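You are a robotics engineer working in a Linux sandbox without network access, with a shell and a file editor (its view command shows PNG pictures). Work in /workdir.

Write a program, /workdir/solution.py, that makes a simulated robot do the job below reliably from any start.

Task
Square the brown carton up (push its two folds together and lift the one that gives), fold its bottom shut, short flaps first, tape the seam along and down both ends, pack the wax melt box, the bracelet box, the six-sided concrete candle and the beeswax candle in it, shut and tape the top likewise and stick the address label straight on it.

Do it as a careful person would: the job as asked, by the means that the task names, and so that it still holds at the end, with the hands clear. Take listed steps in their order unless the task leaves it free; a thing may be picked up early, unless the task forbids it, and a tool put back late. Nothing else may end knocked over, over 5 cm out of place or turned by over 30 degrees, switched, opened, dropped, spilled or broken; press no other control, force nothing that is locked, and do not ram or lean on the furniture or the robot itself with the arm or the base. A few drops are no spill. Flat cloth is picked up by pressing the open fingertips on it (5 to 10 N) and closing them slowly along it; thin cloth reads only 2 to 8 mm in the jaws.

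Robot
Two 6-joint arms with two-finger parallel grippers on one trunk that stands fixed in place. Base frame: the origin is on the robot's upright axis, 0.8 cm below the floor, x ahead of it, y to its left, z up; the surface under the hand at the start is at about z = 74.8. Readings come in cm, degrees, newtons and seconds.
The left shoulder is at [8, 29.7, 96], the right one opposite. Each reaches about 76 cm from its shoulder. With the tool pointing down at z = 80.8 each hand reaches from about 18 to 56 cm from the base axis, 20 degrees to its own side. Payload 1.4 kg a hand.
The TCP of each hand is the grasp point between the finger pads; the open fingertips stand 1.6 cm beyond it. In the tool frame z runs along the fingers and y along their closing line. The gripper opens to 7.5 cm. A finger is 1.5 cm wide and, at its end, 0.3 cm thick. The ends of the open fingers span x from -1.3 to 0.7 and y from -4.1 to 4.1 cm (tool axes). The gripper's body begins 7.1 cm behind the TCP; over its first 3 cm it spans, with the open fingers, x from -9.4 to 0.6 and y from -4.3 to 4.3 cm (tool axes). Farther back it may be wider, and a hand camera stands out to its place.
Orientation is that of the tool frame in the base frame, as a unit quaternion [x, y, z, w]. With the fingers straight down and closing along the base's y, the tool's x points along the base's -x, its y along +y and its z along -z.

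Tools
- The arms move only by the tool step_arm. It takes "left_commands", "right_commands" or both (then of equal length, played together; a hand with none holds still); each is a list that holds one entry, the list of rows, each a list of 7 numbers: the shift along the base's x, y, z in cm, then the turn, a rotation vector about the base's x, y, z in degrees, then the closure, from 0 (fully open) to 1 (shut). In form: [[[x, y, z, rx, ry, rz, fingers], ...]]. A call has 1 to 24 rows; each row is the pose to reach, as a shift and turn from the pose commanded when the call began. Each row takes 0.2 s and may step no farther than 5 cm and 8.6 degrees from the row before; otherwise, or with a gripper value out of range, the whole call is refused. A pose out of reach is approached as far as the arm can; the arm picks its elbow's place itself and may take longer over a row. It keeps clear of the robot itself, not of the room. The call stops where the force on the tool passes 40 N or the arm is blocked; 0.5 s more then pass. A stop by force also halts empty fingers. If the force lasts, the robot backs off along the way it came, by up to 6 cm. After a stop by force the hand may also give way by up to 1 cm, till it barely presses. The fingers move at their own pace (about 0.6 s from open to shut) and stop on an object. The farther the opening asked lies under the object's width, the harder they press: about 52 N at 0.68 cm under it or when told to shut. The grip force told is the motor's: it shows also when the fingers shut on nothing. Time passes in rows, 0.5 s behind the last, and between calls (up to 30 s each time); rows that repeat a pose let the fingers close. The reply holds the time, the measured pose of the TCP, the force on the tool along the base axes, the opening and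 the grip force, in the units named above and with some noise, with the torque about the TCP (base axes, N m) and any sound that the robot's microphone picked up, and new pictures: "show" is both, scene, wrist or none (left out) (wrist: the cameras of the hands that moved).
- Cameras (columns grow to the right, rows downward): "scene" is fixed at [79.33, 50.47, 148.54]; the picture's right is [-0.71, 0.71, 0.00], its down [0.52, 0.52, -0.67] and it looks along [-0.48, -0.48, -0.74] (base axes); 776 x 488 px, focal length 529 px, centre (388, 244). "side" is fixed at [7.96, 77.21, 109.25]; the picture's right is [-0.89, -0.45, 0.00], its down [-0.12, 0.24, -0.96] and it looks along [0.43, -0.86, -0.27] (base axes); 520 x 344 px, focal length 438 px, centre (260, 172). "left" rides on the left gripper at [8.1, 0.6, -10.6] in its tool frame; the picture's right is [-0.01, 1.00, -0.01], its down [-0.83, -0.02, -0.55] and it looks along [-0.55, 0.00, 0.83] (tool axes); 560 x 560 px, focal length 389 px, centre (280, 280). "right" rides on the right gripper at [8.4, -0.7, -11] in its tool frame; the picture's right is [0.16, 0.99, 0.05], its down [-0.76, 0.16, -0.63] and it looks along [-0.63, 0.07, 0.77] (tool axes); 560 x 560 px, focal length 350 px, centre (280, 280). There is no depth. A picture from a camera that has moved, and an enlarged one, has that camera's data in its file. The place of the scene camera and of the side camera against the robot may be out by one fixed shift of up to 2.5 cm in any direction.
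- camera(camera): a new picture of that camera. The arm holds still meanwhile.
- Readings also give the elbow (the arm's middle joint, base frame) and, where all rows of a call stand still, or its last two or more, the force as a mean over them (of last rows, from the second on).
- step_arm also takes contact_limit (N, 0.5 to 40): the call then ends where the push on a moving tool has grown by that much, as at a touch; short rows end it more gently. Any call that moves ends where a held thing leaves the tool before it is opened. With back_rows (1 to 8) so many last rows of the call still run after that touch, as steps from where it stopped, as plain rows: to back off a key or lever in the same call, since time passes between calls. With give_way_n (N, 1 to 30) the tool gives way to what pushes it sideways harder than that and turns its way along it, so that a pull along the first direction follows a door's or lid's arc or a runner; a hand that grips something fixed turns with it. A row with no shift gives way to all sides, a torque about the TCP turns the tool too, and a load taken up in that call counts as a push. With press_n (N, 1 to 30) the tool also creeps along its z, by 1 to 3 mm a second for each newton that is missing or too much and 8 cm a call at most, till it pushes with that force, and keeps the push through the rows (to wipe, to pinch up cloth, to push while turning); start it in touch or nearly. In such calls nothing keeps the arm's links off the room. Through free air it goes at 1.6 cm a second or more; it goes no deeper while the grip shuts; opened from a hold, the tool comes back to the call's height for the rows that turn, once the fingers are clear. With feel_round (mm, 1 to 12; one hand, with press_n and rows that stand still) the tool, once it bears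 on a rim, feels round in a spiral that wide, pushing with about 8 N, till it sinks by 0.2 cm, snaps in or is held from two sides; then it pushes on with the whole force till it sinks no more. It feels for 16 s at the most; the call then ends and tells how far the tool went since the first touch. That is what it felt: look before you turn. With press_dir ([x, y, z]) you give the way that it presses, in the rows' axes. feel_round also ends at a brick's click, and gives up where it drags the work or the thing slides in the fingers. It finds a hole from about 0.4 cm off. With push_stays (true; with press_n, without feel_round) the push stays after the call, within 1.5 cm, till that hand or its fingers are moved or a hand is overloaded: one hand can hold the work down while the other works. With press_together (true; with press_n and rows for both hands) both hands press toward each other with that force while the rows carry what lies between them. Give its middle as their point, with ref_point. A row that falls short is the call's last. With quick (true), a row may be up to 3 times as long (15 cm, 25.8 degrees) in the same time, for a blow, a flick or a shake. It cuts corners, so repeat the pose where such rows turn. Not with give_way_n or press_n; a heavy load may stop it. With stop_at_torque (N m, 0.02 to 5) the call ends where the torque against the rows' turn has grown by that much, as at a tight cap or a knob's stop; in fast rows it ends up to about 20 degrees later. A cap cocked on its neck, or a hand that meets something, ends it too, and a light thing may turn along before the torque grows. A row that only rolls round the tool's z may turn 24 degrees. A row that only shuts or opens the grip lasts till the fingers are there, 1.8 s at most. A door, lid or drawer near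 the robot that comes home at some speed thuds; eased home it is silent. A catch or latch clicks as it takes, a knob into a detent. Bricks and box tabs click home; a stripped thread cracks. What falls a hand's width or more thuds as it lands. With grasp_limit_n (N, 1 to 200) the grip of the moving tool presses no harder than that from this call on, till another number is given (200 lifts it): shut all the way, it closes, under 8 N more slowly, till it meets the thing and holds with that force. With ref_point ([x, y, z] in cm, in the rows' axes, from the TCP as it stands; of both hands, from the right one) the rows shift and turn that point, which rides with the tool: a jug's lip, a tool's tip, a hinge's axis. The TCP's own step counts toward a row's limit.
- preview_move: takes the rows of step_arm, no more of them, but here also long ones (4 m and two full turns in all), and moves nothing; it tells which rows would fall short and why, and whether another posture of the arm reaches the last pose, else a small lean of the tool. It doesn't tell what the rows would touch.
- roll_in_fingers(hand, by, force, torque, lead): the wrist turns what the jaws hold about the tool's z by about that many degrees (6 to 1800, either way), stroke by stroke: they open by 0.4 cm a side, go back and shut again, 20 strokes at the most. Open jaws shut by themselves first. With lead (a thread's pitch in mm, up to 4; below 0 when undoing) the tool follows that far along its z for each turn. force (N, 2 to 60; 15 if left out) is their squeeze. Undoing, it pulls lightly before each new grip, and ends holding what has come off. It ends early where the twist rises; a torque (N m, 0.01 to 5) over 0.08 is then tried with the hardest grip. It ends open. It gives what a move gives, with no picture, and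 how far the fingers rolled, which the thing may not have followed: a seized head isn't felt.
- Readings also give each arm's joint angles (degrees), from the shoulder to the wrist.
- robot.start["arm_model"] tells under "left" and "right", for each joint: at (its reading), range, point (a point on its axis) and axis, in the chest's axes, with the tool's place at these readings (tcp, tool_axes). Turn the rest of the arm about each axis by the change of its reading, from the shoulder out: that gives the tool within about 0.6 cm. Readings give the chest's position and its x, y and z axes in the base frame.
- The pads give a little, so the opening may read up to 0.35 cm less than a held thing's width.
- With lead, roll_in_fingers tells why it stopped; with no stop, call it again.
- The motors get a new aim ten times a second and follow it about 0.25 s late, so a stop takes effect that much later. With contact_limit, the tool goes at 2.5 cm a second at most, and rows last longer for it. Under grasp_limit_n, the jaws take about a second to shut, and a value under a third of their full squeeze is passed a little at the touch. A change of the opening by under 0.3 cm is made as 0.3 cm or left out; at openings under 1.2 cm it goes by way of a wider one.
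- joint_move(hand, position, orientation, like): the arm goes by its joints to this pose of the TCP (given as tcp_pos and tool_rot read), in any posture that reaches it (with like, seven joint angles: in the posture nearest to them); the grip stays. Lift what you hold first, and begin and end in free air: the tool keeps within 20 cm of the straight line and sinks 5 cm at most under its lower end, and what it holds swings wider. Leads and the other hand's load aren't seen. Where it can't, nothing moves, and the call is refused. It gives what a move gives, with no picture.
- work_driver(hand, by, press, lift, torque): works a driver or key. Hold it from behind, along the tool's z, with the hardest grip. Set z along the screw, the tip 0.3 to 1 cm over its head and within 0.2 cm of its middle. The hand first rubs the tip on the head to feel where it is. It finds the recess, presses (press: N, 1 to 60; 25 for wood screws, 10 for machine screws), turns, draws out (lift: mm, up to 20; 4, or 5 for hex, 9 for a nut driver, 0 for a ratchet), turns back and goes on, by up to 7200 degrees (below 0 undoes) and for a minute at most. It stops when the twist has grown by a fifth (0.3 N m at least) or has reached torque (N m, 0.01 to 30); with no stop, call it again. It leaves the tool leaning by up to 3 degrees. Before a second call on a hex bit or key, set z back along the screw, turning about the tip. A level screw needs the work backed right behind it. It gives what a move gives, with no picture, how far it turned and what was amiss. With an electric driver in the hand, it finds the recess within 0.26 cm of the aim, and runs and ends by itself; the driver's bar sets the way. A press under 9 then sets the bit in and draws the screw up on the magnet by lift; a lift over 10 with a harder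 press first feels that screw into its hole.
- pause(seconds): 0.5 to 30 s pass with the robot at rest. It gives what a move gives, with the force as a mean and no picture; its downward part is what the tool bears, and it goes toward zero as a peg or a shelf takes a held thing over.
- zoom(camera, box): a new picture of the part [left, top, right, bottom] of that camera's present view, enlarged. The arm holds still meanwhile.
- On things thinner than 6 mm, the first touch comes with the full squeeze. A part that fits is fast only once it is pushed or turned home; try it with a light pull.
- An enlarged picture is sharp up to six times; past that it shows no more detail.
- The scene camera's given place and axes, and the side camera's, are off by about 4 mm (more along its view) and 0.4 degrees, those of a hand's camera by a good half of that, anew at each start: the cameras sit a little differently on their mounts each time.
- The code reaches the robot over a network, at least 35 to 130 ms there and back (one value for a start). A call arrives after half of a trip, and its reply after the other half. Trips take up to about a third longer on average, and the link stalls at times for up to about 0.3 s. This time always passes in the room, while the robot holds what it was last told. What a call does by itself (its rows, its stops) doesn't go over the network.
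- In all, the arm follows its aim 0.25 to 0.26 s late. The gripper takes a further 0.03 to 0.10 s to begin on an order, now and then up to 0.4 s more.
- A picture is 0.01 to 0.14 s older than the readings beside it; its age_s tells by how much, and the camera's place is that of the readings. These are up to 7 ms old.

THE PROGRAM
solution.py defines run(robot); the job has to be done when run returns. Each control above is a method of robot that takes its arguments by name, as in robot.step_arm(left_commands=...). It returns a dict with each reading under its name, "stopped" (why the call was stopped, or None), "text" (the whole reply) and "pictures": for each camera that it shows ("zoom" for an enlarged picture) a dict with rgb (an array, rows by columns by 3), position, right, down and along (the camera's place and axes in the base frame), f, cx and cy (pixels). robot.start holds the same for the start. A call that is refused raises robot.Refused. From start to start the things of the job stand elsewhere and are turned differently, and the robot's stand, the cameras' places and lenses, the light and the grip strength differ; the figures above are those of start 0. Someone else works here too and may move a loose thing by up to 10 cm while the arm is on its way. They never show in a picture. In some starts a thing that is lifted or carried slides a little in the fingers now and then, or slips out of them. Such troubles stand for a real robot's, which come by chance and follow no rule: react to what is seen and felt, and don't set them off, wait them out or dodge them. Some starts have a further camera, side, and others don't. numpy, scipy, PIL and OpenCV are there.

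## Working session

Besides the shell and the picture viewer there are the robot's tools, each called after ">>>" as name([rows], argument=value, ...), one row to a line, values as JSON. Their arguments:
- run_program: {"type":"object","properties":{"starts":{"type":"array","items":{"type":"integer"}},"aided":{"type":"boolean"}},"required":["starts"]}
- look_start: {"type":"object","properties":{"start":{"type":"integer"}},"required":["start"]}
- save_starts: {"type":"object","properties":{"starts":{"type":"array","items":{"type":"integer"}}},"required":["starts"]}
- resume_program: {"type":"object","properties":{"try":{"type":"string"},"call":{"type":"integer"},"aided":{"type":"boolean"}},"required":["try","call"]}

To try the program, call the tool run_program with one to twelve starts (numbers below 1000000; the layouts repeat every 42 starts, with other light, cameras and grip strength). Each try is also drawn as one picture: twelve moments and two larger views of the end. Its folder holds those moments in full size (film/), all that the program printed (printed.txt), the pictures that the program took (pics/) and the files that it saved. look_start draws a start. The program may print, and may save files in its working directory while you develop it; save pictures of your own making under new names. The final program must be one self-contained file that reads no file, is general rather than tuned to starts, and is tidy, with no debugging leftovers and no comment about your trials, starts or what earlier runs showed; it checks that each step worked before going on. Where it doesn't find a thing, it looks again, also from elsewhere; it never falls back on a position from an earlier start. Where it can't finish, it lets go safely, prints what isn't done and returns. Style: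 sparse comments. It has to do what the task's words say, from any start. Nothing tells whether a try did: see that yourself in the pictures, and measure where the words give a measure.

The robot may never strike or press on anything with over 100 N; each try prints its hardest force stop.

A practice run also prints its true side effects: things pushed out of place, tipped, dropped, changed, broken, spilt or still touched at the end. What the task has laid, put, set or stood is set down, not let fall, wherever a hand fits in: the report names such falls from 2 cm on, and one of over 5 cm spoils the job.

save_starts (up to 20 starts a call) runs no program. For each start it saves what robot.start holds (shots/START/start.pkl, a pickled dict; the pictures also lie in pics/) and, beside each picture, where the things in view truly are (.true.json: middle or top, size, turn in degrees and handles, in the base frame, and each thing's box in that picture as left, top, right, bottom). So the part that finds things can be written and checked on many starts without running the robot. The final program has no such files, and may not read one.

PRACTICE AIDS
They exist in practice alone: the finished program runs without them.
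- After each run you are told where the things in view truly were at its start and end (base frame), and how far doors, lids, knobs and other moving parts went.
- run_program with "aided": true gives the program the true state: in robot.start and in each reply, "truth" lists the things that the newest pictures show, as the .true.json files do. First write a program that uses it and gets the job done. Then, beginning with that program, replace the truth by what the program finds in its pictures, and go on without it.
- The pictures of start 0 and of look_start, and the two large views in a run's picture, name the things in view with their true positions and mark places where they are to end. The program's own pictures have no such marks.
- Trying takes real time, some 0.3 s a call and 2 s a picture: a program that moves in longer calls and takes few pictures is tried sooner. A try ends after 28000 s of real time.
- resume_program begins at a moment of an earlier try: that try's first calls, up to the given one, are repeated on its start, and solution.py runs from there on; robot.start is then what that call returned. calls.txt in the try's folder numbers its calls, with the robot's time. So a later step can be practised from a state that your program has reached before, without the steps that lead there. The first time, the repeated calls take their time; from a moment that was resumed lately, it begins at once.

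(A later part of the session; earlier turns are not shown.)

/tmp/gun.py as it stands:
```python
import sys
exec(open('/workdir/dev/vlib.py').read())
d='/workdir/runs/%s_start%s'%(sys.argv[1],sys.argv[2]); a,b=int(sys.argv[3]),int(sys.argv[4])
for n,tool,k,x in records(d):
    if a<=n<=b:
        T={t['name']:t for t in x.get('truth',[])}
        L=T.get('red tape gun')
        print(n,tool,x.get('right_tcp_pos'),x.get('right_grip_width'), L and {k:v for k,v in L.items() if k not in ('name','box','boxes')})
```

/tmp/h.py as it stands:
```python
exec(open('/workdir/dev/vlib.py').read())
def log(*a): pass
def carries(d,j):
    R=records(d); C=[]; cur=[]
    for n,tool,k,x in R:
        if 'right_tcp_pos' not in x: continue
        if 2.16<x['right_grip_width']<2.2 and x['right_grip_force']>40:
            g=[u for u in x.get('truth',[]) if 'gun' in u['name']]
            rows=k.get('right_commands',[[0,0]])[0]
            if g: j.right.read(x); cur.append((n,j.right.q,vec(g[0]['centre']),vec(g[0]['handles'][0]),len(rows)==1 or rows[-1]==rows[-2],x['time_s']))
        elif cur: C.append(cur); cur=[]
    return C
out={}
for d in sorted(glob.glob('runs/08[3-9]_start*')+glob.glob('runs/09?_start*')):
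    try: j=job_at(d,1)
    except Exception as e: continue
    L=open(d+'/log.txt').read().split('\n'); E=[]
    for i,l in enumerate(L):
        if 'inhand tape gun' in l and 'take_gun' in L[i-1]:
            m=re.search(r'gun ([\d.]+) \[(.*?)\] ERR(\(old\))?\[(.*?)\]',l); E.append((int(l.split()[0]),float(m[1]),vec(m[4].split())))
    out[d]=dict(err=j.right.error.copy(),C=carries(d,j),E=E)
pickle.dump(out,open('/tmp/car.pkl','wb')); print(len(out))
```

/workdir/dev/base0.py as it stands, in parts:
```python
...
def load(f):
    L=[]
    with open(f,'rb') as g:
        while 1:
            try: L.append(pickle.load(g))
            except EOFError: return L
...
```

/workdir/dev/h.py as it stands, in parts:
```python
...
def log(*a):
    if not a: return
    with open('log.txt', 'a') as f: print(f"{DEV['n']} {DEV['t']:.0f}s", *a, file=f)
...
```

View /workdir/runs/103_start189/film.png

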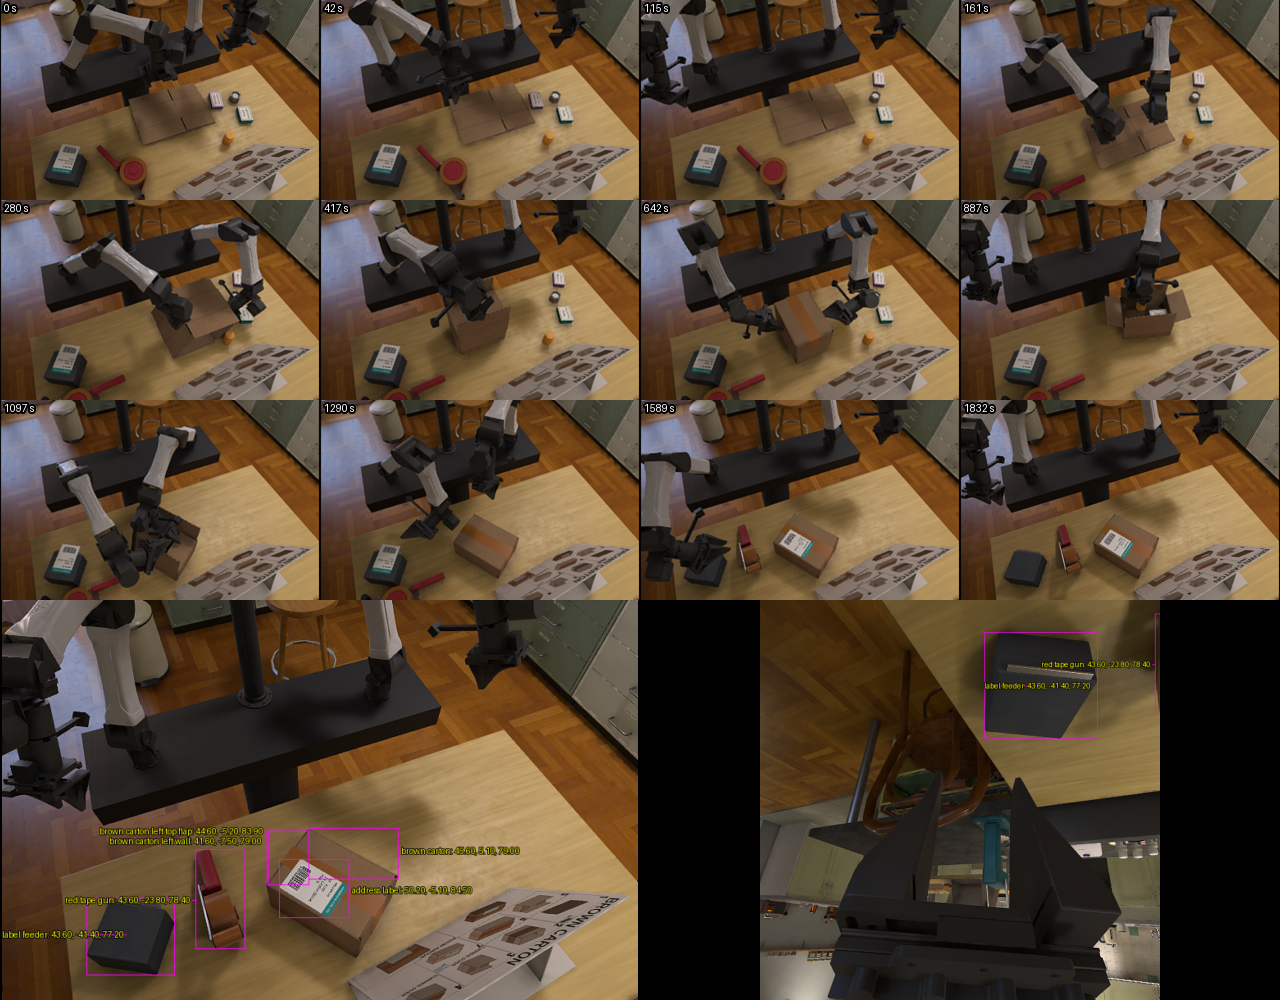

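```bash
cd /workdir; cat src/f_goods.py; sed -n 1,150p src/e_survey.py
```

```text
# ---------------------------------------------------------------- handling

PAD = vec(-.3, 0, 1)
HOPELESS = 14
Aim = namedtuple('Aim', 'point R grip force by', defaults=(None, ZERO, TIP))


def closure(opening):
    return float(np.clip(1 - opening / 7.5, 0, 1))


def seen_from_base(site, aim):
    """An aim that is given at a site (x, y, z and yaw), or at many sites."""
    S = spin(site[..., 3])
    return aim._replace(point=site[..., :3] + dot(S, aim.point[..., None, :]), R=S @ aim.R, force=S @ aim.force)


def postures(arm, sites, aims):
    aims = [seen_from_base(sites, aim) for aim in aims]
    return np.stack([arm.joints(aim.point, aim.R, aim.by) for aim in aims], -2)


def above(aim, height, back=0.):
    return aim._replace(point=aim.point + height * Z - back * aim.R[..., 2], force=ZERO)


def grasp_on(item, tilt, roll, cant=0., along=0.):
    cant, along = (vec(value)[..., None] * toward(roll) for value in (cant, along))
    return Aim(item.hold + along, turn(cant) @ leaning(tilt, roll, roll), by=PAD)


def one_of(aims, index):
    return aims._replace(point=aims.point[index], R=aims.R[index])


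def rolled(grasp, angle):
    return grasp._replace(point=grasp.point @ turn(-angle * X), R=turn(angle * X) @ grasp.R)


def dots(shape):
    """Points round the solids' ends."""
    return np.vstack([np.linspace(solid, np.roll(solid, 1, 1), 5).reshape(-1, 3) for solid in shape])


class Handler(Bench):
    """Picks things up and sets them down."""

    def orders(self, arm, site, aims):
        orders = [arm.to(*seen_from_base(site, aim)) for aim in aims]
        self.rig.make_way(arm, orders)
        return orders

    def go(self, arm, site, aim, pace=1.):
        self.rig.travel(arm, *self.orders(arm, site, [aim]), pace)

    def play(self, site, paths, speed=1., **options):
        self.rig.move({arm: self.orders(arm, site, aims) for arm, aims in paths.items()}, speed, **options)

    def settle(self, arm, site, aim, tolerance=.2):
        """Makes up for the arm's lag, and returns the site as it then has to be ordered."""
        wanted, site = seen_from_base(site, aim).point, site[:4].copy()
        for _ in range(3):
            lag = wanted - arm.point(aim.by)
            if norm(lag) < tolerance:
                break
            site[:3] += .8 * np.clip(lag, -1, 1)
            self.play(site, {arm: [aim]})
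        return site

    def short_of(self, arm, site, aim):
        return (arm.point(aim.by) - seen_from_base(site, aim).point)[2]

    def take(self, arm, thing, widths, force, weight=0.):
        opened = arm.order.grip
        self.rig.grip(arm, 1, force)
        if not widths[0] < arm.width < widths[1]:
            self.rig.grip(arm, opened)
            raise Failed(f'the {thing.name} is not in the fingers')
        arm.carry(thing.shape, weight)
        thing.held = arm

    def release(self, thing, site, opening):
        arm, thing.held, thing.upset = thing.held, None, False
        thing.x[:4] = site[:4]
        arm.let_go()
        self.rig.grip(arm, closure(opening))

    def arm_for(self, item):
        return self.left if item.side > 0 else self.right

    def still_there(self, item, view):
        before = item.x
        return self.recognise(item, [view]) and norm((item.x - before)[:2]) < 1

    def pick(self, item, plan):
        """Lifts the item by the grasp that the plan returns first; the plan returns nothing if it has moved things."""
        arm, planned = self.arm_for(item), None
        for _ in range(8):
            views = self.find(arm, item)
            hidden = planned is not None and norm(item.x[:2] - planned[:2]) < .7
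            chosen, planned = plan(), item.x
            if chosen is None:
                planned = None
                continue
            grasp = chosen[0]
            self.go(arm, item.x, above(grasp, 5.5)._replace(grip=closure(max(item.span + 2, 5))))
            views.append(self.rig.view(arm))
            if not (hidden or self.still_there(item, views[-1])):
                continue
            self.recognise(item, views)
            site = item.x
            self.play(site, {arm: [above(grasp, 3.5), grasp]}, contact_limit=22)
            log('down', self.short_of(arm, site, grasp))
            deep_enough = self.short_of(arm, site, grasp) < .8 + .2 * min(self.rig.attempt, 2)
            if deep_enough and (hidden or self.still_there(item, self.rig.view(arm))):
                item.x, item.grasp = site, grasp
                self.take(arm, item, item.span + vec(-.7, .6), item.squeeze, item.weight)
            self.play(site, {arm: [above(grasp, 6)]}, 1.5)
            if item.held:
                return chosen
        raise Failed(f'the {item.name} could not be picked up')

    def in_hand(self, item, grasp, drops=(0,)):
        """The grasp as the hand's camera shows it, since things slide in the fingers."""
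        arm = item.held
        close = [self.rig.view(arm)]
        sources = [(close + [self.rig.scene(arm.point(), 20)], .33), (close, .45)] if item is self.gun else [(close, .4)]
        R = arm.pose()[1] @ grasp.R.T
        origin = arm.point(PAD) - R @ grasp.point
        sliding = frame(Z, grasp.R[:, 1])

        def model(x):
            return placed(item.held_parts, *(R @ part for part in slid(x)))

        def slid(x):
            S = turn(sliding @ x[3:])
            return origin @ R + sliding @ x[:3] + grasp.point - S @ grasp.point, S

        guesses = [vec(0, 0, -drop, 0, pitch, 0) for drop in drops for pitch in item.pivots]
        for views, enough in sources:
            found = best_fit(model, guesses, item.play, views, window=.6, slack=item.slack)
            log('inhand', item.name, round(found.evidence, 2), found.x.round(1), miss(item, np.r_[R @ slid(found.x)[0], 0, 0, 0, item.x[6]]))
            if found.evidence > enough:
                shift, S = slid(found.x)
                return grasp._replace(point=(grasp.point + origin @ R - shift) @ S, R=S.T @ grasp.R)
        return grasp

    def put(self, item, site, grasp):
        arm = item.held
        self.go(arm, site, above(grasp, 5), .7)
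        grasp = self.in_hand(item, grasp, item.drops)
        self.play(site, {arm: [above(grasp, .1)]})
        self.release(item, site, max(item.span + 2, 5))
        self.play(site, {arm: [above(grasp, 5.5)]}, 2)

    def room_for(self, item, sites, zone):
        """The gap between the item, at each of the sites, and those points of the zone that are low enough."""
        low = zone[zone[:, 2] < self.level + item.height + 1, :2]
        centres = seen_from_base(sites[..., None, :], Aim(item.discs, np.eye(3))).point[..., :2]
        return (KDTree(low).query(centres)[0] - item.discs[:, 2]).min(-1)

    def awkward(self, item, sites):
        """How hard it is to take the item from the sites in the grasp that the work with it needs."""
        roll = np.arange(0, 360, max(item.period, 60))
        flaws = lack(margin(postures(self.arm_for(item), sites, [grasp_on(item, item.tilt, r) for r in roll])), 15)
        return np.minimum(flaws.min(-1), 12) + np.minimum(flaws, 3).mean(-1) / 5

    def card_behind(self, item):
        """The instruction card's room, cut back as far as the item shows it to be free."""
        ahead = toward(self.table[3])
        return placed(self.fixed[1:], max(0, ((corners(item.shape) - self.table[:3]) @ ahead).max() - 41) * ahead, np.eye(3))

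    def neighbours(self, item):
        return self.screens(item, self.carton) if self.carton.model is lying_carton else self.screens(item)

    def grasp_flaws(self, item, sites, grasps, others):
        """How far each grasp lacks reach or room, with the item at each of the sites."""
        arm = self.arm_for(item)
        q = postures(arm, sites[..., None, :], [grasps, above(grasps, 6)])
        return lack(margin(q).min(-1), 10) + lack(self.rig.gap(arm, q, 7, others).min(-1), 1)

    def plan_shift(self, item, sites, price, lying=0):
        """A grasp, the grasp as it sets the item down (upright if it can), and its pose at the best of the sites."""
        arm, others, box = self.arm_for(item), self.neighbours(item), item.period == 180
        centres = seen_from_base(sites[:, None], Aim(item.discs, np.eye(3))).point
        price = (price + 2 * lack(self.room_for(item, sites, dots(others) * (X + Y)), 5)
                 + 4 * lack((self.inset(centres) - item.discs[:, 2]).min(1), 2))
        handy = np.argsort(price + self.rig.random.uniform(0, .8, len(price)))[:400]
        roll, tilt, cant, along = grid(range(0, 360, item.period), range(max(-20, item.tilt - 33), 56, 5),
                                       (-10, 0, 10) if box else [0], (0, -item.length / 4) if box else [0])
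        if item.x[5]:
            roll, tilt, cant, along = grid((-90, 90), range(-135, 136, 5), [0], [0])
            others += self.fixed[:1]
        up = rolled(grasp_on(item, tilt, roll, cant, along), item.x[5])
        cost = ((tilt - item.tilt + lying * sin(roll)) / 50) ** 2 + abs(cant) / 10 - along / 3
        easy = np.argsort(cost + self.grasp_flaws(item, item.x, up, others))[:12]
        k, g = (values.astype(int) for values in grid(handy, easy))
        down = rolled(grasp_on(item, tilt[g], roll[g], 0, along[g]), lying)
        q = np.concatenate([postures(arm, item.x, [up, above(up, 6)])[g], postures(arm, sites[k], [down, above(down, 5.5)])], 1)
        cost = cost[g] + price[k] + norm(q[:, 0] - q[:, 2], axis=1) / 300
        best, flaw = self.rig.choose({arm: q}, cost, 1, opening=7, shape=others + self.card_behind(item))
        log('shift', item.name, sites[k[best]], 'flaw %.1f price %.1f' % (flaw, price[k[best]]), margin(q[best]).round(), tilt[g[best]], cant[g[best]], along[g[best]])
        if flaw > 2.5 and item.x[5] > lying:
            radial = abs(sin(sites[:, 3] - heading(sites[:, :3] - shoulder(1))))
            return self.plan_shift(item, sites + vec(0, 0, item.width / 2, 0), price + 3 * radial, 90)
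        if flaw > 2.5 and item is not self.gun and not lying and (self.clear_lane(item) or self.coax(item, up)):
            return None
        if flaw > HOPELESS:
            raise Failed(f'the {item.name} is out of reach')
        return one_of(up, g[best]), one_of(down, best), np.r_[sites[k[best]], 0, lying, item.x[6]]

    def shift(self, item, sites, price):
        _, item.grasp, item.x = self.pick(item, lambda: self.plan_shift(item, sites, price))
        self.put(item, item.x, item.grasp)

    def set_aside(self, item, zone):
        """Moves the item to a handy place outside the zone."""
        sites = np.stack(grid(range(22, 68, 2), item.side * np.arange(10, 70, 2), [self.level + item.foot], range(0, 360, 15)), -1)
        self.shift(item, sites, 2 * lack(self.room_for(item, sites, zone), 3) + self.awkward(item, sites) / 2)

    def work_zone(self):
        points = np.stack(grid(range(28, 65), range(-20, 19), [self.level]), -1)
        return points[norm(points - self.on_table(46, -1), 3, axis=1) < 18]

    def restage(self, item, *zones):
        item.restaged = True
        self.set_aside(item, np.vstack([self.work_zone(), dots(self.carton.shape) * (X + Y), *zones]))

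    def clear_lane(self, good):
        """Moves one of the goods that lie beside this one or between it and the arm, if there is any."""
        inward = unit(shoulder(1) - good.x[:3])
        lane = np.vstack([(dots(good.shape) + step * inward) * (X + Y) for step in (0, 4, 8)])
        for other in self.goods:
            if other is not good and other.packed is None and not other.restaged and self.room_for(other, other.x, lane) < 1.5:
                self.restage(other, lane)
                return True
        return False

    def coax(self, good, grasps):
        """Draws a good with a fingertip to where one of the grasps does better, if there is such a way."""
        arm, others, box = self.left, self.neighbours(good), good.period == 180
        way, offset = grid(range(90, 450, np.clip(good.period, 30, 90)), (-.3, 0, .3) if box else [0])
        size = vec(good.length if box else good.width, good.width, 0)
        touch = (toward(way) / 2 + offset[:, None] * toward(way + 90)) * size + 1.3 * Z
        after = good.x[:4] + np.c_[-3.5 * toward(way + good.x[3]), 10 * dot(touch, toward(way + 90))]
        flaws = np.sqrt(self.grasp_flaws(good, np.vstack([good.x[:4], after]), grasps, others).min(1))
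        gain = flaws[0] - flaws[1:] - lack(self.room_for(good, after, dots(others)) + 1, 1.5) - lack(self.inset(after[:, :3]), 3)
        k, out, tilt, direction, roll = grid(range(len(way)), (1.2, 3.2), (0, 15, 30, 40, 50, 58),
                                             range(-60, 61, 20), range(-112, 113, 28))
        k, direction = k.astype(int), direction + heading(good.x[:3] - shoulder(1)) - good.x[3]
        R, outward = leaning(tilt, direction, direction + roll), toward(way[k])
        aims = [Aim(touch[k] + outward * vec(far)[..., None] + up * Z, R, 1)
                for far, up in ((out, good.height + .7), (out, 0), (-2.5, 0), (-1.5, good.height + 2))]
        cost = (tilt / 60) ** 2 + (roll / 120) ** 2 - out / 2 - 2 * gain[k]
        best, flaw = self.rig.choose({arm: postures(arm, good.x, aims)}, cost, 1, opening=0,
                                     shape=others + self.fixed[:1] + self.card_behind(good))
        log('coax', flaw, way[k[best]], offset[k[best]], out[best], tilt[best], direction[best] + good.x[3], roll[best], 'gain', gain[k[best]].round(1), flaws[0].round(1))
        if flaw > 5 or gain[k[best]] < 0:
            return False
        aims = [one_of(aim, best) for aim in aims]
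        self.go(arm, good.x, aims[0])
        self.play(good.x, {arm: aims[1:]}, .7)
        return True


# ---------------------------------------------------------------- finding things

TABLE_LEVEL = 74.5
SURE = .5
GOODS = (('wax melt box', box_parts, (8.62, 5.27, 2.64), 180),
         ('bracelet box', box_parts, (7.61, 5.58, 3.04), 180),
         ('concrete candle', hex_parts, (5.77, 5., 4.31), 60),
         ('beeswax candle', pillar_parts, (4.21, 4.21, 7.6), 15))


class Thing:
    """A model, its parameters as last seen, how far they may be off, and the turns to try in a search."""

    held, grasp, packed, upset, restaged = None, None, None, False, False

    def __init__(self, name, model, x, spread, yaws):
        self.name, self.model, self.x, self.spread, self.yaws = name, model, vec(x), vec(spread), yaws

    def guesses(self, reach, views, count):
        return search(self.model, self.x, reach, self.yaws, views, self.spread[0], count)

    def see(self, x, views):
        self.x = x

    @property
    def shape(self):
        return self.model(self.x)

    @property
    def middle(self):
        points = corners(self.shape)
        return (points.min(0) + points.max(0)) / 2


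class Carton(Thing):
    def __init__(self, x):
        super().__init__('carton', lying_carton, x, (1.5, 1.5, 0, 5, 0), range(-30, 31, 6))

    def site_of(self, slot):
        return np.concatenate([self.x[:3] + slot[..., :3] @ spin(self.x[3]).T, self.x[3] + slot[..., 3:]], -1)

    def slot_of(self, site):
        return np.r_[(site[:3] - self.x[:3]) @ spin(self.x[3]), site[3:4] - self.x[3]]

    def holds(self, point):
        return bool((abs(self.slot_of(point)[:2]) < (LONG / 2, SHORT / 2)).all())


class Good(Thing):
    """One of the things to pack. Like the gun, it is gripped across its y axis; discs cover it from above."""

    side, squeeze, weight, tilt, foot = 1, 14, 0., -5, 0.
    drops, pivots, play, slack = [0], (0, -12, 12), (.6, .15, .6, 1, 5, 1), .3

    def __init__(self, name, parts, size, period, level):
        super().__init__(name, partial(rigid, parts(*size)), (0, 0, level, 0, 0, 0, 1),
                         (1, 1, 0, 8, 0, 0, .04), range(0, period, 15))
        self.nominal, self.period = vec(size), period

    length = property(lambda self: self.nominal[0] * self.x[6])
    width = property(lambda self: self.nominal[1] * self.x[6])
    height = property(lambda self: self.nominal[2] * self.x[6])
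    span = property(lambda self: self.length if self.x[5] else self.width)
    hold = property(lambda self: (.75 * self.height - .3) * Z)
    held_parts = property(lambda self: self.model(np.r_[np.zeros(5), self.x[5:]]))

    def guesses(self, reach, views, count):
        """A candle that has been upset may lie on its side."""
        if not self.upset or self.period == 180:
            return super().guesses(reach, views, count)
        topple = vec(0, 0, self.width / 2, 0, 0, 90, 0)
        standing = self.x - self.x[5] / 90 * topple
        return (search(self.model, standing, reach, self.yaws, views, 1, count)
                + search(self.model, standing + topple, reach, range(0, 360, 15), views, 1, 2 * count))

    def see(self, x, views):
        ways = [x, x + np.r_[self.height * attitude(x)[:, 2], 180, 0, 0, 0]] if x[5] and self.period == 60 else [x]
        self.x = max(ways, key=lambda x: evidence(self.model(x)[-1:], views, self.model(x)[:-1], .5))

    @property
    def discs(self):
        if self.period < 180:
            return vec([(0, 0, self.length / 2)])
        return vec([(end * self.length / 4, 0, .62 * self.width) for end in (-1, 1)])


class Gun(Thing):
    side, squeeze, weight, tilt, foot = -1, 200, 4., 43, 2.9
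    drops, pivots, play, slack = (0, 1.6, 2.8), (0, -6, 6, 12), (.3, .3, .2, .5, 2, 2), .6
    held_parts = [*GUN_PARTS[:-1], SIDE_PLATE, HANDLE_END]
    period, span, height, hold = 360, 2., 5.7, vec(-5.1, -1.9, -1.2)
    discs = vec((-14, -1.9, 2), (-10, -1.9, 2.5), (-5, -1.9, 2.5), (3.7, .9, 5.4), (9, -3, 3), (13.5, -4, 2.5))

    def __init__(self, level):
        super().__init__('tape gun', partial(rigid, GUN_PARTS), (0, 0, level + self.foot, 0, 0, 0, 1),
                         (1.5, 1.5, 0, 6, 0, 0, 0), range(-108, 109, 12))


class Bench:
    """What stands where, as the cameras tell it."""

    def __init__(self, robot):
        self.rig = Rig(robot, self.obstacles)
        self.left, self.right = self.rig.arms
        self.level, self.things = TABLE_LEVEL, []
        self.fixed = [cuboid(14, 120, -90, 90, 60, TABLE_LEVEL + 11), cuboid(62, 120, -50, 50, 60, TABLE_LEVEL + 30)]

    def obstacles(self, *but):
        return self.fixed + self.screens(*but)

    def screens(self, *but):
        return [solid for thing in self.things if not thing.held and thing not in but for solid in thing.shape]

    def on_table(self, x, y):
        return vec(x, y, self.level)

    def survey(self):
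        rig, views, overviews = self.rig, [], []
        for arm in rig.arms:
            rig.stand_by(rig.other(arm))
            postures = []
            for distance in (44, 38, 34, 32, 32, 32):
                views.append(rig.look(arm, self.on_table(45, 0), distance, 55, None, postures))
                postures.append(arm.q)
            for x, y in ((52, 24), (42, 48)):
                overviews.append(rig.look(arm, self.on_table(x, y * arm.side), 42, 65))
        rig.stand_by(self.right)
        views.append(rig.scene(self.on_table(47, 0), 26))
        overviews += [rig.scene(self.on_table(47, y), radius) for y, radius in ((34, 28), (-36, 28), (0, 70))]
        self.find_carton(views)
        for view in overviews:
            view.put(view.locate())
        self.find_table([views[0], views[6], *overviews[1::2], overviews[-1]])
        self.gun, self.goods = Gun(self.level), [Good(*good, self.level) for good in GOODS]
        self.feeder = Thing('label', feeder_shape, (0, 0, self.level + 7.5, 0), (1.5, 1.5, .2, 6), range(-96, 97, 12))
        self.find_all(self.right, [self.gun, self.feeder], [*overviews[2:4], overviews[5]], views)
        self.find_all(self.left, self.goods, [views[0], *overviews[:2], overviews[4]], views[1:])
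        self.fixed, self.gun_home = furniture_shape(self.table), self.gun.x[:4].copy()

    def find_table(self, views):
        guesses = search(table_shape, (*self.on_table(26, 0), 0), vec(14, 28), range(-12, 13, 2), views, 2, 8)
        found = best_fit(table_shape, guesses, (3, 3, 0, 3), views, window=2)
        log('table', found.evidence, found.x)
        if found.evidence < .4:
            raise Failed('the table was not found')
        self.table = found.x

    def inset(self, points):
```

```bash
cd /workdir; for f in $(grep -l "TROUBLE.*right hand): the held thing left" runs/*/log.txt); do d=$(dirname $f); n=$(grep -c "TROUBLE.*right hand): the held thing left" $f); echo "$(basename $d) n=$n notfound=$(grep -c 'TROUBLE the tape gun was not found' $f) $(grep '!!STOP.*right hand): the held' $f | awk '{print $1,$3}' | tr '\n' ' ') $(grep '!!STOP.*right hand): the held' $f | grep -o 'R\[[^]]*\]' | tr '\n' ' ') $(grep -h FAILED $d/printed.txt | cut -c1-70)"; done; ls runs | wc -l; grep -l "== 17" runs/*/log.txt | wc -l
```

```text
074_start8 n=1 notfound=0 80 pick:1115  R[ 46.6 -24.9  82.5]  
076_start47 n=1 notfound=0 245 put:1192  R[ 34.7 -32.9  84.3]  FAILED 15 put_gun_back Failed("stopped in row 8 (right hand): the forc
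080_start45 n=1 notfound=0 548 pick:1197  R[ 46.1 -44.3  83. ]  FAILED 14 tape Failed('the tape did not run off in one piece')
080_start58 n=1 notfound=0 232 take_gun:1833  R[ 50.  -35.6  91.8]  FAILED 7 tape Failed('the carton is not standing as it should')
081_start65 n=1 notfound=3 285 take_gun:1840  R[ 61.4 -36.8  99.3]  FAILED 7 tape Failed('the tape gun was not found')
084_start96 n=1 notfound=0 82 put:1257  R[ 46.3 -21.1  87.6]  
088_start106 n=1 notfound=0 253 pick:1225  R[ 29.9 -30.   80.9]  
088_start123 n=1 notfound=6 523 put:1255  R[ 34.3 -29.9  96.3]  FAILED 17 put_gun_back Failed('the tape gun was not found')
088_start207 n=1 notfound=0 661 pick:1225  R[ 46.2 -36.4  81.3]  
090_start126 n=1 notfound=0 611 pick:1244  R[ 25.4 -44.1  82.4]  
091_start141 n=2 notfound=0 72 put:1274 493 pick:1244  R[ 60.9 -20.9  87.7] R[ 41.7 -33.9  81.5]  
091_start143 n=1 notfound=0 625 pick:1244  R[ 35.3 -32.9  81. ]  
092_start147 n=1 notfound=0 611 pick:1246  R[ 55.4 -33.2  81.1]  
092_start150 n=1 notfound=0 646 pick:1246  R[ 52.8 -34.8  82.4]  
092_start153 n=2 notfound=0 345 put:1276 363 pick:1246  R[ 29.4 -41.2  91.9] R[ 24.4 -29.5  81.1]  
092_start155 n=1 notfound=5 537 roll:1925  R[46.9  2.1 99.8]  FAILED 14 tape Failed('the tape gun was not found')
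099_start171 n=1 notfound=0 137 pick:1248  R[ 49.3 -29.1  82.9]  
099_start175 n=1 notfound=0 108 pick:1248  R[ 39.1 -41.5  81.2]  
103_start186 n=1 notfound=0 133 pick:1261  R[ 48.3 -24.5  81.6]  
103_start189 n=1 notfound=5 698 put:1293  R[ 48.3 -25.   90.9]  FAILED 17 put_gun_back Failed('the tape gun was not found')
319
125
```

```bash
cd /workdir; sed -n 150,275p src/e_survey.py; sed -n 140,302p src/d_rig.py
```

```text
    def inset(self, points):
        """How far the points lie inside the free part of the table."""
        local = (points - self.table[:3]) @ spin(self.table[3])
        return np.minimum(22.5 - abs(local[..., 0] - 22.5), TABLE_WIDTH / 2 - abs(local[..., 1]))

    def table_half(self, arm):
        """The middle and the half sizes of the free part on the arm's side."""
        middle = self.on_table(0, 29 * arm.side)
        middle[0] = 22 - (middle - self.table[:3]) @ toward(self.table[3])
        return middle[:2], vec(28, 38)

    def find_all(self, arm, things, views, further=(), areas=()):
        """Searches the areas and then the arm's half of the table, each time looking from elsewhere."""
        missing = list(things)
        for attempt, (middle, reach) in enumerate([*areas, *[self.table_half(arm)] * 4]):
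            if attempt:
                spots = middle + reach * self.rig.random.normal(np.stack(grid((-.45, .45), (-.45, .45)), -1), .1)
                views, further = [self.rig.look(arm, self.on_table(*spot), 36) for spot in spots], views
            found, screens = [], self.screens(*missing)
            for thing in missing:
                thing.x, thing.upset = np.r_[middle, thing.x[2:]], thing.upset or attempt > 1
                for x in thing.guesses(reach, views, 7):
                    best = sorted([*views, *further], key=lambda view: -len(view.support(thing.model(x))))[:5]
                    found.append((fit(thing.model, x, thing.spread, best, thing.spread[0], screens), thing))
            for result, thing in sorted(found, key=lambda item: -item[0].evidence):
                if thing in missing and self.accept(arm, thing, result, views):
                    missing.remove(thing)
                    self.things += [thing] * (thing not in self.things)
            if not missing:
                return
        raise Failed(f'the {missing[0].name} was not found')

    def accept(self, arm, thing, found, views):
        """Takes the find for the thing; a doubtful one has to stand a second look."""
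        if found.evidence < SURE or not self.plausible(thing, found, views):
            return False
        log(thing.name, round(found.evidence, 2), found.x, miss(thing, found.x))
        before = thing.x
        thing.see(found.x, views)
        if found.evidence > SURE + .08 or self.recognise(thing, [self.rig.look(arm, thing.middle)]):
            return True
        thing.x = before
        return False

    def plausible(self, thing, found, views):
        """On the table, not where another thing is seen as well, nor in the carton unless it was put there."""
        middle, carton = corners(thing.model(found.x)[:1]).mean(0), self.carton
        if self.inset(middle) < -5:
            return False
        if thing is not carton and carton.model is standing_carton and carton.holds(middle) != (thing.packed is not None):
            return False
        rivals = [other for other in self.things if other not in (thing, carton) and clearance(middle[None], 0, other.shape) < .5]
        return all(fit(other.model, other.x, other.spread, views).evidence < found.evidence - .15 for other in rivals)

    def recognise(self, thing, views, reach=0):
        """Updates the thing's place if the views show it there or within reach."""
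        guesses = [thing.x, *thing.guesses(reach, views, 3)] if reach else [thing.x]
        spread = thing.spread * (np.arange(len(thing.x)) < 5)
        found = best_fit(thing.model, guesses, spread, views, screens=self.screens(thing))
        log('see', thing.name, round(found.evidence, 2), found.x, miss(thing, found.x))
        if found.evidence < SURE - .05 or not self.plausible(thing, found, views):
            return False
        thing.see(found.x, views)
        return True

    def find(self, arm, thing, distance=28.):
        """Looks at the thing anew, since it may have been moved."""
        views = [self.rig.look(arm, thing.middle, distance), self.rig.scene(thing.middle, 24)]
        if not self.recognise(thing, views, 13):
            self.find_all(arm, [thing], views, areas=[(thing.x[:2], vec(21, 21))] * 3)
        return views[:1]

    def find_carton(self, views):
        """Finds the flat carton, which also serves as the pattern for calibrating arms and cameras."""
        def sight(view, guesses, window):
            return best_fit(lying_carton, guesses, (3, 3, 1, 5, 0), [view], window=window, slack=12)

        guess, best = vec(*self.on_table(45, 5), -90, FLAT), Fit(0, None, None)
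        for view in views[::6] + views[1::3]:
            found = sight(view, search(lying_carton, guess, (21, 28), range(-88, 90, 8), [view], 2, 3), 2)
            best = max(best, found, key=lambda found: found.evidence)
            if best.evidence > .55:
                break
        *by_hand, scene = views
        sightings = [sight(view, search(lying_carton, best.x, 7, (-6, 0, 6), [view], 1.5, 2), 1.5) for view in by_hand]
        x = self.calibrate(best.x, views, sightings)
        reverse = x + vec(*SHORT * toward(x[3]), 180, 0)
        if evidence(lying_carton(reverse), by_hand) > evidence(lying_carton(x), by_hand) + .02:
            x = reverse
        around = x + np.stack(grid((-2.5, 0, 2.5), (-2.5, 0, 2.5), [0], [0], [0]), -1)
        sightings = [*(sight(view, [x], .7) for view in by_hand), sight(scene, around, 1.5)]
        log('rev', evidence(lying_carton(reverse), by_hand), evidence(lying_carton(x), by_hand), vec([s.evidence for s in sightings]))
        x = self.calibrate(x, views, sightings)
        self.level = x[2]
        self.carton = Carton(x)
        self.things = [self.carton]

    def calibrate(self, guess, views, sightings):
        """Sets the errors of arms and cameras under which the sightings agree, and returns what they show."""
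        rig = self.rig

        def marks(x, place):
            points = upright([vec([-10, -12, 0], [-10, 12, 0], [25, 12, 0], [25, -12, 0], [7, 0, 15])], x)[0]
            return (points - place[0]) @ place[1]

        def residuals(state):
            for arm, error in zip(rig.arms, state[:36].reshape(2, -1) * ARM_ERROR):
                arm.assume(error)
            rig.scene_error = state[36:42] * SCENE_ERROR
            x[:4] = guess[:4] + 10 * state[42:]
            misses = vec([(marks(x, view.locate()) - points).ravel() for view, points in seen]) / .35
            size = dot(misses, misses)[:, None] / 40 + 1e-9
            return np.r_[state, (misses * np.sqrt(np.log1p(size) / size)).ravel()]

        seen = [(view, marks(found.x, found.places[0])) for view, found in zip(views, sightings) if found.evidence > .35]
        if len(seen) < 8:
            raise Failed('the carton was not found')
        x = guess.copy()
        r = residuals(least_squares(residuals, np.zeros(46), ftol=1e-3).x)
        log('calibrated', x, len(seen), norm(r[:42]), norm(r[46:].reshape(-1, 15), axis=1).round(1))
        if norm(r[:42]) > 8:
            raise Failed('the views of the carton do not agree')
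        for view in views:
            view.put(view.locate())
        return x
    def troubles(self):
        return Failed, ValueError, self.robot.Refused

    def other(self, arm):
        return self.right if arm is self.left else self.left

    def call(self, tool, **arguments):
        reply = getattr(self.robot, tool)(**arguments)
        for arm in self.arms:
            if arm.hand + '_tcp_pos' in reply:
                arm.read(reply)
        self.heard += str(reply.get('heard', ''))
        return reply

    def wait(self, seconds):
        self.call('pause', seconds=seconds)

    def move(self, paths, speed=3., swing=7., rest=1, **options):
        """Plays the arms' lists of orders together, at so many cm and degrees a row."""
        rows = {arm: [arm.order] for arm in paths}
        for arm in paths:
            arm.idle = False
        for goals in zip(*paths.values()):
            legs = [(own, own[-1], goal, turn_of(goal.R @ own[-1].R.T)) for own, goal in zip(rows.values(), goals)]
            count = 1 + int(max(max(norm(b.p - a.p) / speed, norm(w) / swing) for _, a, b, w in legs))
            for own, a, b, w in legs:
                own += [Order(a.p + f * (b.p - a.p), turn(f * w) @ a.R, a.grip if b.grip is None else b.grip)
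                        for f in np.arange(1, count + 1) / count]
        rows = {arm: own[1:] + own[-1:] * rest for arm, own in rows.items()}
        shortfall = 0
        while any(rows.values()):
            waiting = {arm: arm.told for arm in self.arms if arm not in rows}
            reply = self.call('step_arm', **options, **{
                arm.hand + '_commands': [[np.r_[p - arm.order.p, turn_of(R @ arm.order.R.T), grip].tolist()
                                          for p, R, grip in own[:24]]] for arm, own in rows.items()})
            stop, short, done = reply['stopped'], ''.join(reply[key] for key in reply if 'out of reach' in key), 24
            if stop and 'measured' in stop:
                for arm, told in waiting.items():
                    arm.order, arm.adrift = Order(*told, arm.order.grip), True
            if stop and 'left the tool' in stop and not any(len(arm.load) for arm in rows):
                for arm, own in rows.items():
                    arm.order, arm.adrift = Order(*arm.told, own[:24][-1].grip), True
                return self.move({arm: own[row_named(stop) - 1:] for arm, own in rows.items()}, speed, swing, 0, **options)
            if short and not stop:
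                done, shortfall = row_named(short), shortfall + 1
                stop = short if shortfall > 3 else None
            for arm, own in rows.items():
                arm.order = Order(*arm.told, own[:24][-1].grip) if stop else own[:done][-1]
                arm.adrift |= bool(stop or short) or 'press_n' in options
            if stop:
                self.body_margin += .8 * ('body' in short)
                raise Failed(stop)
            if any(arm.width < arm.gripped - 1.5 for arm in self.arms):
                raise Failed('a held thing has left the fingers')
            rows = {arm: own[done:] for arm, own in rows.items()}

    def grip(self, arm, closure, force=200):
        self.move({arm: [arm.shifted(ZERO, closure)]}, rest=0, grasp_limit_n=force)

    def gap(self, arm, q, opening=None, shape=None, alone=False):
        """Clearance of one or many postures from the obstacles and the other arm."""
        centres, radii = arm.balls(q, opening)
        shape = self.WALLS + (self.obstacles() if shape is None else shape)
        gap = np.minimum(clearance(centres[..., :-6, :], radii[:-6], shape),
                         clearance(centres[..., :-6, :], radii[:-6] + self.body_margin, self.BODY))
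        camera, upper_arm = centres[..., -15:-14, :], centres[..., -7:, :]
        gap = np.minimum(gap, norm(camera - upper_arm, axis=-1).min(-1) - 7)
        return gap if alone else np.minimum(gap, self.other(arm).distance(centres, radii) - 2)

    def make_way(self, arm, orders):
        """Takes the other hand away if it has only been looking and the orders lead near it."""
        other = self.other(arm)
        if other.idle and min(other.distance(*arm.balls(inverse(arm.side, *order[:2]))) for order in orders) < 7:
            self.stand_by(other)

    def choose(self, series, cost, room=2.5, **options):
        """Index and flaw of the best of many series of postures: cheap, clear of things, off the joints' ends."""
        series = {arm: q.reshape(len(cost), -1, 6) for arm, q in series.items()}
        flaw = sum(lack(margin(q).min(1), 10) for q in series.values())
        cost = cost + self.random.uniform(0, self.attempt / 2, len(cost))
        best, total = None, np.inf
        for batch in np.array_split(np.argsort(cost + flaw), 1 + len(cost) // 60):
            if (cost + flaw)[batch[0]] >= total:
                break
            for arm, q in series.items():
                flaw[batch] += lack(self.gap(arm, q[batch], **options).min(1), room)
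            k = batch[np.argmin((cost + flaw)[batch])]
            if (cost + flaw)[k] < total:
                best, total = k, (cost + flaw)[k]
        return best, flaw[best]

    def route(self, arm, start, goal, openings, count=8):
        """Postures from start to goal, by a roadmap whose links are checked as they are needed."""
        ends, weights = vec(start, goal), vec(1, 1, 1, .6, .6, .4)

        def gaps(q):
            return vec([self.gap(arm, q, opening) for opening in openings])

        def shortfall(q):
            need = np.minimum((tight[:, None] + .1 * cdist(q * weights, ends * weights)).min(-1), 3) - .5
            return (need - gaps(q)).max(0, initial=0)

        tight, (p, R) = gaps(ends), arm.pose(ends)
        nodes = [arm.joints(p + up * Z - back * R[..., 2], R, ZERO) for up in (0, 5, 12) for back in (0, 5, 12)][1:]
        nodes += [middle + self.random.normal(0, size, (count, 6)) / weights
                  for middle in (start, goal, ends.mean(0)) for size in (8, 18, 35)]
        nodes = np.vstack(nodes)
        nodes = np.vstack([ends, nodes[(margin(nodes) > 3) & (shortfall(nodes) == 0)]])
        lengths = cdist(nodes * weights, nodes * weights)
        costs, lacks = lengths + 10, {}
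        while True:
            before = shortest_path(costs, indices=1, return_predecessors=True)[1]
            way = [0]
            while way[-1] != 1:
                way.append(before[way[-1]])
            links = [tuple(sorted(link)) for link in zip(way, way[1:])]
            if all(link in lacks for link in links):
                break
            for i, j in set(links) - set(lacks):
                lacks[i, j] = shortfall(np.linspace(nodes[i], nodes[j], 3 + int(lengths[i, j] / 3))).max()
                costs[i, j] = costs[j, i] = costs[i, j] + 200 * lacks[i, j]
        worst = max(lacks[link] for link in links)
        log(*['tight route', worst, tight, count] * int(worst > .7))
        if worst > .7 and count < 40:
            return self.route(arm, start, goal, openings, count + 16)
        if worst > 2.2:
            raise Failed(f'no free way for the {arm.hand} arm')
        return nodes[way]

    def travel(self, arm, order, pace=1.):
        """Takes the arm through free air to the order."""
        if arm.adrift:
            with suppress(self.robot.Refused):
                self.call('joint_move', hand=arm.hand, position=arm.order.p.tolist(),
                          orientation=Rotation.from_matrix(arm.order.R).as_quat().tolist())
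                arm.adrift = False
        openings = [arm.width] if order.grip in (None, arm.order.grip) else [arm.width, 7.5 * (1 - order.grip)]
        way = self.route(arm, inverse(arm.side, *arm.order[:2]), inverse(arm.side, *order[:2]), openings)
        orders = []
        for a, b in zip(way, way[1:]):
            p, R, _ = skeleton(arm.side, np.linspace(a, b, 11))
            rate = max(norm(np.diff(p, axis=0), axis=1).max() / 4.4, norm(turn_of(R[1:] @ R[:-1].mT), axis=1).max() / 8)
            orders += [arm.at(q, order.grip) for q in np.linspace(a, b, 2 + int(10 * rate / pace))]
        self.move({arm: orders[1:]}, 4.8, 8.4)

    def stand_by(self, arm):
        """Puts the hand up at its own side, out of the other one's way and of the scene camera's sight."""
        swing, eye = arm.side * np.arange(30, 91, 10), told_place(self.scene_picture)[0]
        q = arm.joints(shoulder(arm.side) + 25 * toward(swing) + 5 * Z, leaning(25, swing, swing))
        centres, radii = arm.balls(q, 7.5)
        sights = unit(np.stack(grid(range(32, 62, 6), range(-18, 22, 6), (76, 88)), -1) - eye)
        hiding = (norm(np.cross(sights[:, None, None], centres - eye), axis=-1) < radii + 1).any(-1).mean(0)
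        order = arm.at(q[np.argmin(hiding + abs(swing) / 500)])
        if norm(order.p - arm.order.p) > 2:
            self.travel(arm, order)

    def masks(self, riding=None):
        result = []
        for arm in self.arms:
            centres, radii = (values[len(arm.load):] for values in arm.balls())
            result.append((centres, radii * 1.3 + .1 if arm is riding else radii + .6))
        return result
```

```bash
cd /workdir; python3 /tmp/gun.py 081 65 284 290 | cut -c1-200 | sed -n '1p;$p'; python3 /tmp/gun.py 088 123 522 530 | cut -c1-200| sed -n '1p;$p'; python3 /tmp/gun.py 092 155 536 550 | cut -c1-200| sed -n '1p;$p'; python3 /tmp/gun.py 080 58 231 240 | cut -c1-200| sed -n '1p;$p'; cat > /tmp/hts.py <<'EOF'
import glob,pickle,numpy as np,re,sys
def records(d):
    L=[]
    with open(d+'/rec.pkl','rb') as g:
        while 1:
            try: L.append(pickle.load(g))
            except EOFError: return L
for d in sorted(glob.glob('/workdir/runs/099_*')+glob.glob('/workdir/runs/103_*')):
    names={}
    for l in open(d+'/log.txt'):
        m=re.match(r'(\d+) \d+s (\w+):\d+',l)
        if m: names[int(m[1])]=m[2]
    out=[]; last={}
    for n,tool,k,x in records(d):
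        for h in ('left','right'):
            if tool=='step_arm' and h+'_commands' in k and h in last:
                nm=names.get(n) or names.get(n+1) or names.get(n+2)
                rows=np.array(k[h+'_commands'][0])
                if nm=='put' and rows[0,6]==1 and len(rows)>5:
                    out.append('%s%.0f'%(h[0].upper(),last[h][2]+rows[:,2].max()-75))
            if h+'_tcp_pos' in x: last[h]=x[h+'_tcp_pos']
    print(d[-12:],' '.join(out))
EOF
python3 /tmp/hts.py
```

```text
284 step_arm [57.39, -39.4, 83.25] 2.2 {'centre': [60.6, -45.0, 83.2], 'size': [30.7, 12.5, 5.8], 'yaw': -74.0, 'tilt': 0, 'foot_top_z': [80.2, 86.2], 'handles': [[56.4, -36.5, 83.3]]}
290 camera None None None
522 step_arm [24.52, -13.45, 97.4] 2.19 {'centre': [28.8, -10.3, 92.4], 'size': [30.7, 12.5, 5.8], 'yaw': 40.0, 'tilt': 89, 'foot_top_z': [76.4, 108.5], 'handles': [[23.4, -14.8, 98.9]]}
530 camera None None {'centre': [47.6, -17.9, 80.8], 'size': [30.7, 12.5, 5.8], 'yaw': -52.0, 'tilt': 90, 'foot_top_z': [70.5, 91.1], 'handles': [[42.4, -11.2, 85.1]]}
536 step_arm [49.48, 2.22, 98.86] 2.16 {'centre': [51.8, 7.3, 95.6], 'size': [30.7, 12.5, 5.8], 'yaw': 51.0, 'tilt': 105, 'foot_top_z': [79.3, 112.0], 'handles': [[46.8, 2.4, 102.1]]}
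550 step_arm [47.52, -7.88, 85.04] 0.0 None
231 step_arm [44.65, -43.71, 84.62] 2.14 {'centre': [49.5, -45.5, 79.5], 'size': [30.7, 12.5, 5.8], 'yaw': -45.0, 'tilt': 9, 'foot_top_z': [74.1, 84.8], 'handles': [[41.7, -40.2, 80.9]]}
240 step_arm [47.71, -28.64, 77.68] 5.0 {'centre': [51.1, -35.3, 77.3], 'size': [30.7, 12.5, 5.8], 'yaw': -40.0, 'tilt': 0, 'foot_top_z': [74.4, 80.2], 'handles': [[42.7, -30.7, 77.3]]}
099_start153 
099_start155 
099_start171 
099_start172 
099_start173 
099_start174 
099_start175 
099_start176 
099_start177 
099_start178 
099_start179 
099_start180 
103_start153 
103_start181 
103_start182 
103_start183 
103_start184 
103_start185 
103_start186 
103_start187 
103_start188 
103_start189 
103_start190 
103_start191 
```

```bash
cd /workdir; sed -n 1,60p dev/h.py; python3 /tmp/gun.py 081 65 285 330 | grep centre | cut -c1-220 | sed -n '$p'; python3 /tmp/gun.py 092 155 537 700 | grep centre | cut -c1-220| sed -n '$p'
```

```text
# ================================================================ dev harness
import pickle, time, traceback, glob, os, sys
np.set_printoptions(precision=2, suppress=True, linewidth=220)
cv2.setNumThreads(1)
DEV = dict(n=0, truth={}, seen={}, t=0.)
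def log(*a):
    if not a: return
    with open('log.txt', 'a') as f: print(f"{DEV['n']} {DEV['t']:.0f}s", *a, file=f)
def flaps():
    T = DEV['truth']; o = ''
    g = lambda n: '%.0f' % T['brown carton ' + n]['now'] if DEV['seen'].get('brown carton ' + n) == DEV['n'] else '-'
    if DEV['seen'].get('brown carton') == DEV['n']: c = T['brown carton']; o = f"C{c['centre']} y{c['yaw']:.0f} t{c['tilt']} "
    return o + 'w' + '/'.join(g(s + ' wall') for s in ('left', 'back')) + ''.join(' ' + k[0].upper() + ','.join(g(f'{s} {k} flap') for s in ('left', 'right', 'front', 'back')) for k in ('bottom', 'top'))
def miss(thing, x):
    n = {'concrete candle': 'six-sided concrete candle', 'tape gun': 'red tape gun', 'label': 'address label', 'carton': 'brown carton'}.get(thing.name, thing.name)
    t = DEV['truth'].get(n)
    if not t: return ''
    old = '' if DEV['seen'][n] == DEV['n'] else '(old)'
    c = vec(t['centre']); mine = corners(thing.model(x)[:1]).mean(0) if hasattr(thing, 'nominal') else x[:3]
    if thing.name == 'carton': mine = min((thing.model(x)[k].mean((0, 1)) for k in (0, 6)), key=lambda m: norm(m - c))
    return f"ERR{old}{(mine - c).round(1)} {wrap(x[3] - t['yaw'], 30 if 'candle' in n else 90):.0f}" + (f" k{x[6] * thing.nominal[2] / t['size'][2]:.2f}" if hasattr(thing, 'nominal') else '')
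def roller_state(j, grasp):
    if not DEV['truth']: return ()
    x = j.carton.x; S = spin(x[3]); o = x[:3] + (rim_height(x) + BOARD) * Z; G = j.right.pose()[1] @ grasp.R.T
    g = DEV['truth']['red tape gun']; hv = vec(g['handles'][0]) - g['centre']; p = 191 - np.degrees(np.arctan2(hv[2], -np.hypot(*hv[:2])))
    true = g['centre'] + spin(g['yaw']) @ turn(p * Y) @ turn(90 * X) @ ROLLER
    c = DEV['truth']['brown carton']; yaw = x[3] + wrap(c['yaw'] - x[3], 180); T = spin(yaw); w = vec(c['centre'])
    oc = w - np.sign((w - x[:3]) @ S[:, 1]) * 7.675 * T[:, 1] + (TALL / 2 + BOARD) * Z
    return ((j.right.point(PAD + (ROLLER - grasp.point) @ grasp.R) - o) @ S).round(1), round(-np.degrees(np.arcsin(G[2, 0]))), 'true', ((true - oc) @ T).round(1), round(p), round(g['yaw'] - yaw), g['tilt'], 'f', push_estimate(j.right, PAD + (ROLLER - grasp.point) @ grasp.R, x[3])
def push_estimate(arm, by, yaw):
    nudged = arm.q + np.degrees(1e-4) * np.eye(6); J = (arm.point(by, nudged) - arm.point(by)) * 1e4
    tq = (inverse(arm.side, *arm.order[:2]) - arm.q) * JOINT_STIFFNESS
    if arm.weight: m = arm.load.mean(0); tq -= (arm.point(m, nudged) - arm.point(m))[:, 2] * 1e4 * arm.weight
    w = 1 / vec(150, 150, 150, 15, 15, 15)
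    return (np.linalg.lstsq(J * w[:, None], tq * w, rcond=None)[0] @ spin(yaw)).round().astype(int)
class Recorder:
    def __init__(s, robot): s.r, s.start, s.Refused = robot, robot.start, robot.Refused
    def __getattr__(s, tool):
        def call(**k):
            r = getattr(s.r, tool)(**k); DEV['n'] += 1; DEV['t'] = r.get('time_s', DEV['t'])
            for t in r.get('truth', []): DEV['truth'][t['name']] = t; DEV['seen'][t['name']] = DEV['n']
            slim = {**r, 'pictures': {c: {a: b for a, b in p.items() if a != 'rgb'} for c, p in r.get('pictures', {}).items()}}
            with open('rec.pkl', 'ab') as f: pickle.dump((DEV['n'], tool, k, slim), f)
            return r
        return call
_move = Rig.move
def logged_move(self, paths, *a, **k):
    fr = [f for f in traceback.extract_stack() if f.name not in ('logged_move', 'travel', 'grip', 'go', 'play')]
    where = f'{fr[-1].name}:{fr[-1].lineno}'; h = len(self.heard)
    try: _move(self, paths, *a, **k)
    except Failed as e: where += f' !!STOP {e}'; raise
    finally:
        (c1, r1), (c2, r2) = (arm.balls() for arm in self.arms); gap = (cdist(c1, c2) - r2 - r1[:, None]).min()
        log(' ', where, *[f"{arm.hand[0].upper()}{arm.point().round(1)} F{arm.force.round().astype(int)} w{arm.width:.2f} m{min(margin(inverse(arm.side, *o[:2])) for o in paths[arm]):.0f}" for arm in paths], f'gap{gap:.1f}' if gap < 3 else '', flaps(), self.heard[h:])
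Rig.move = logged_move
class Saver(pickle.Pickler):
    def persistent_id(s, o):
        if isinstance(o, Recorder): return 'robot'
```

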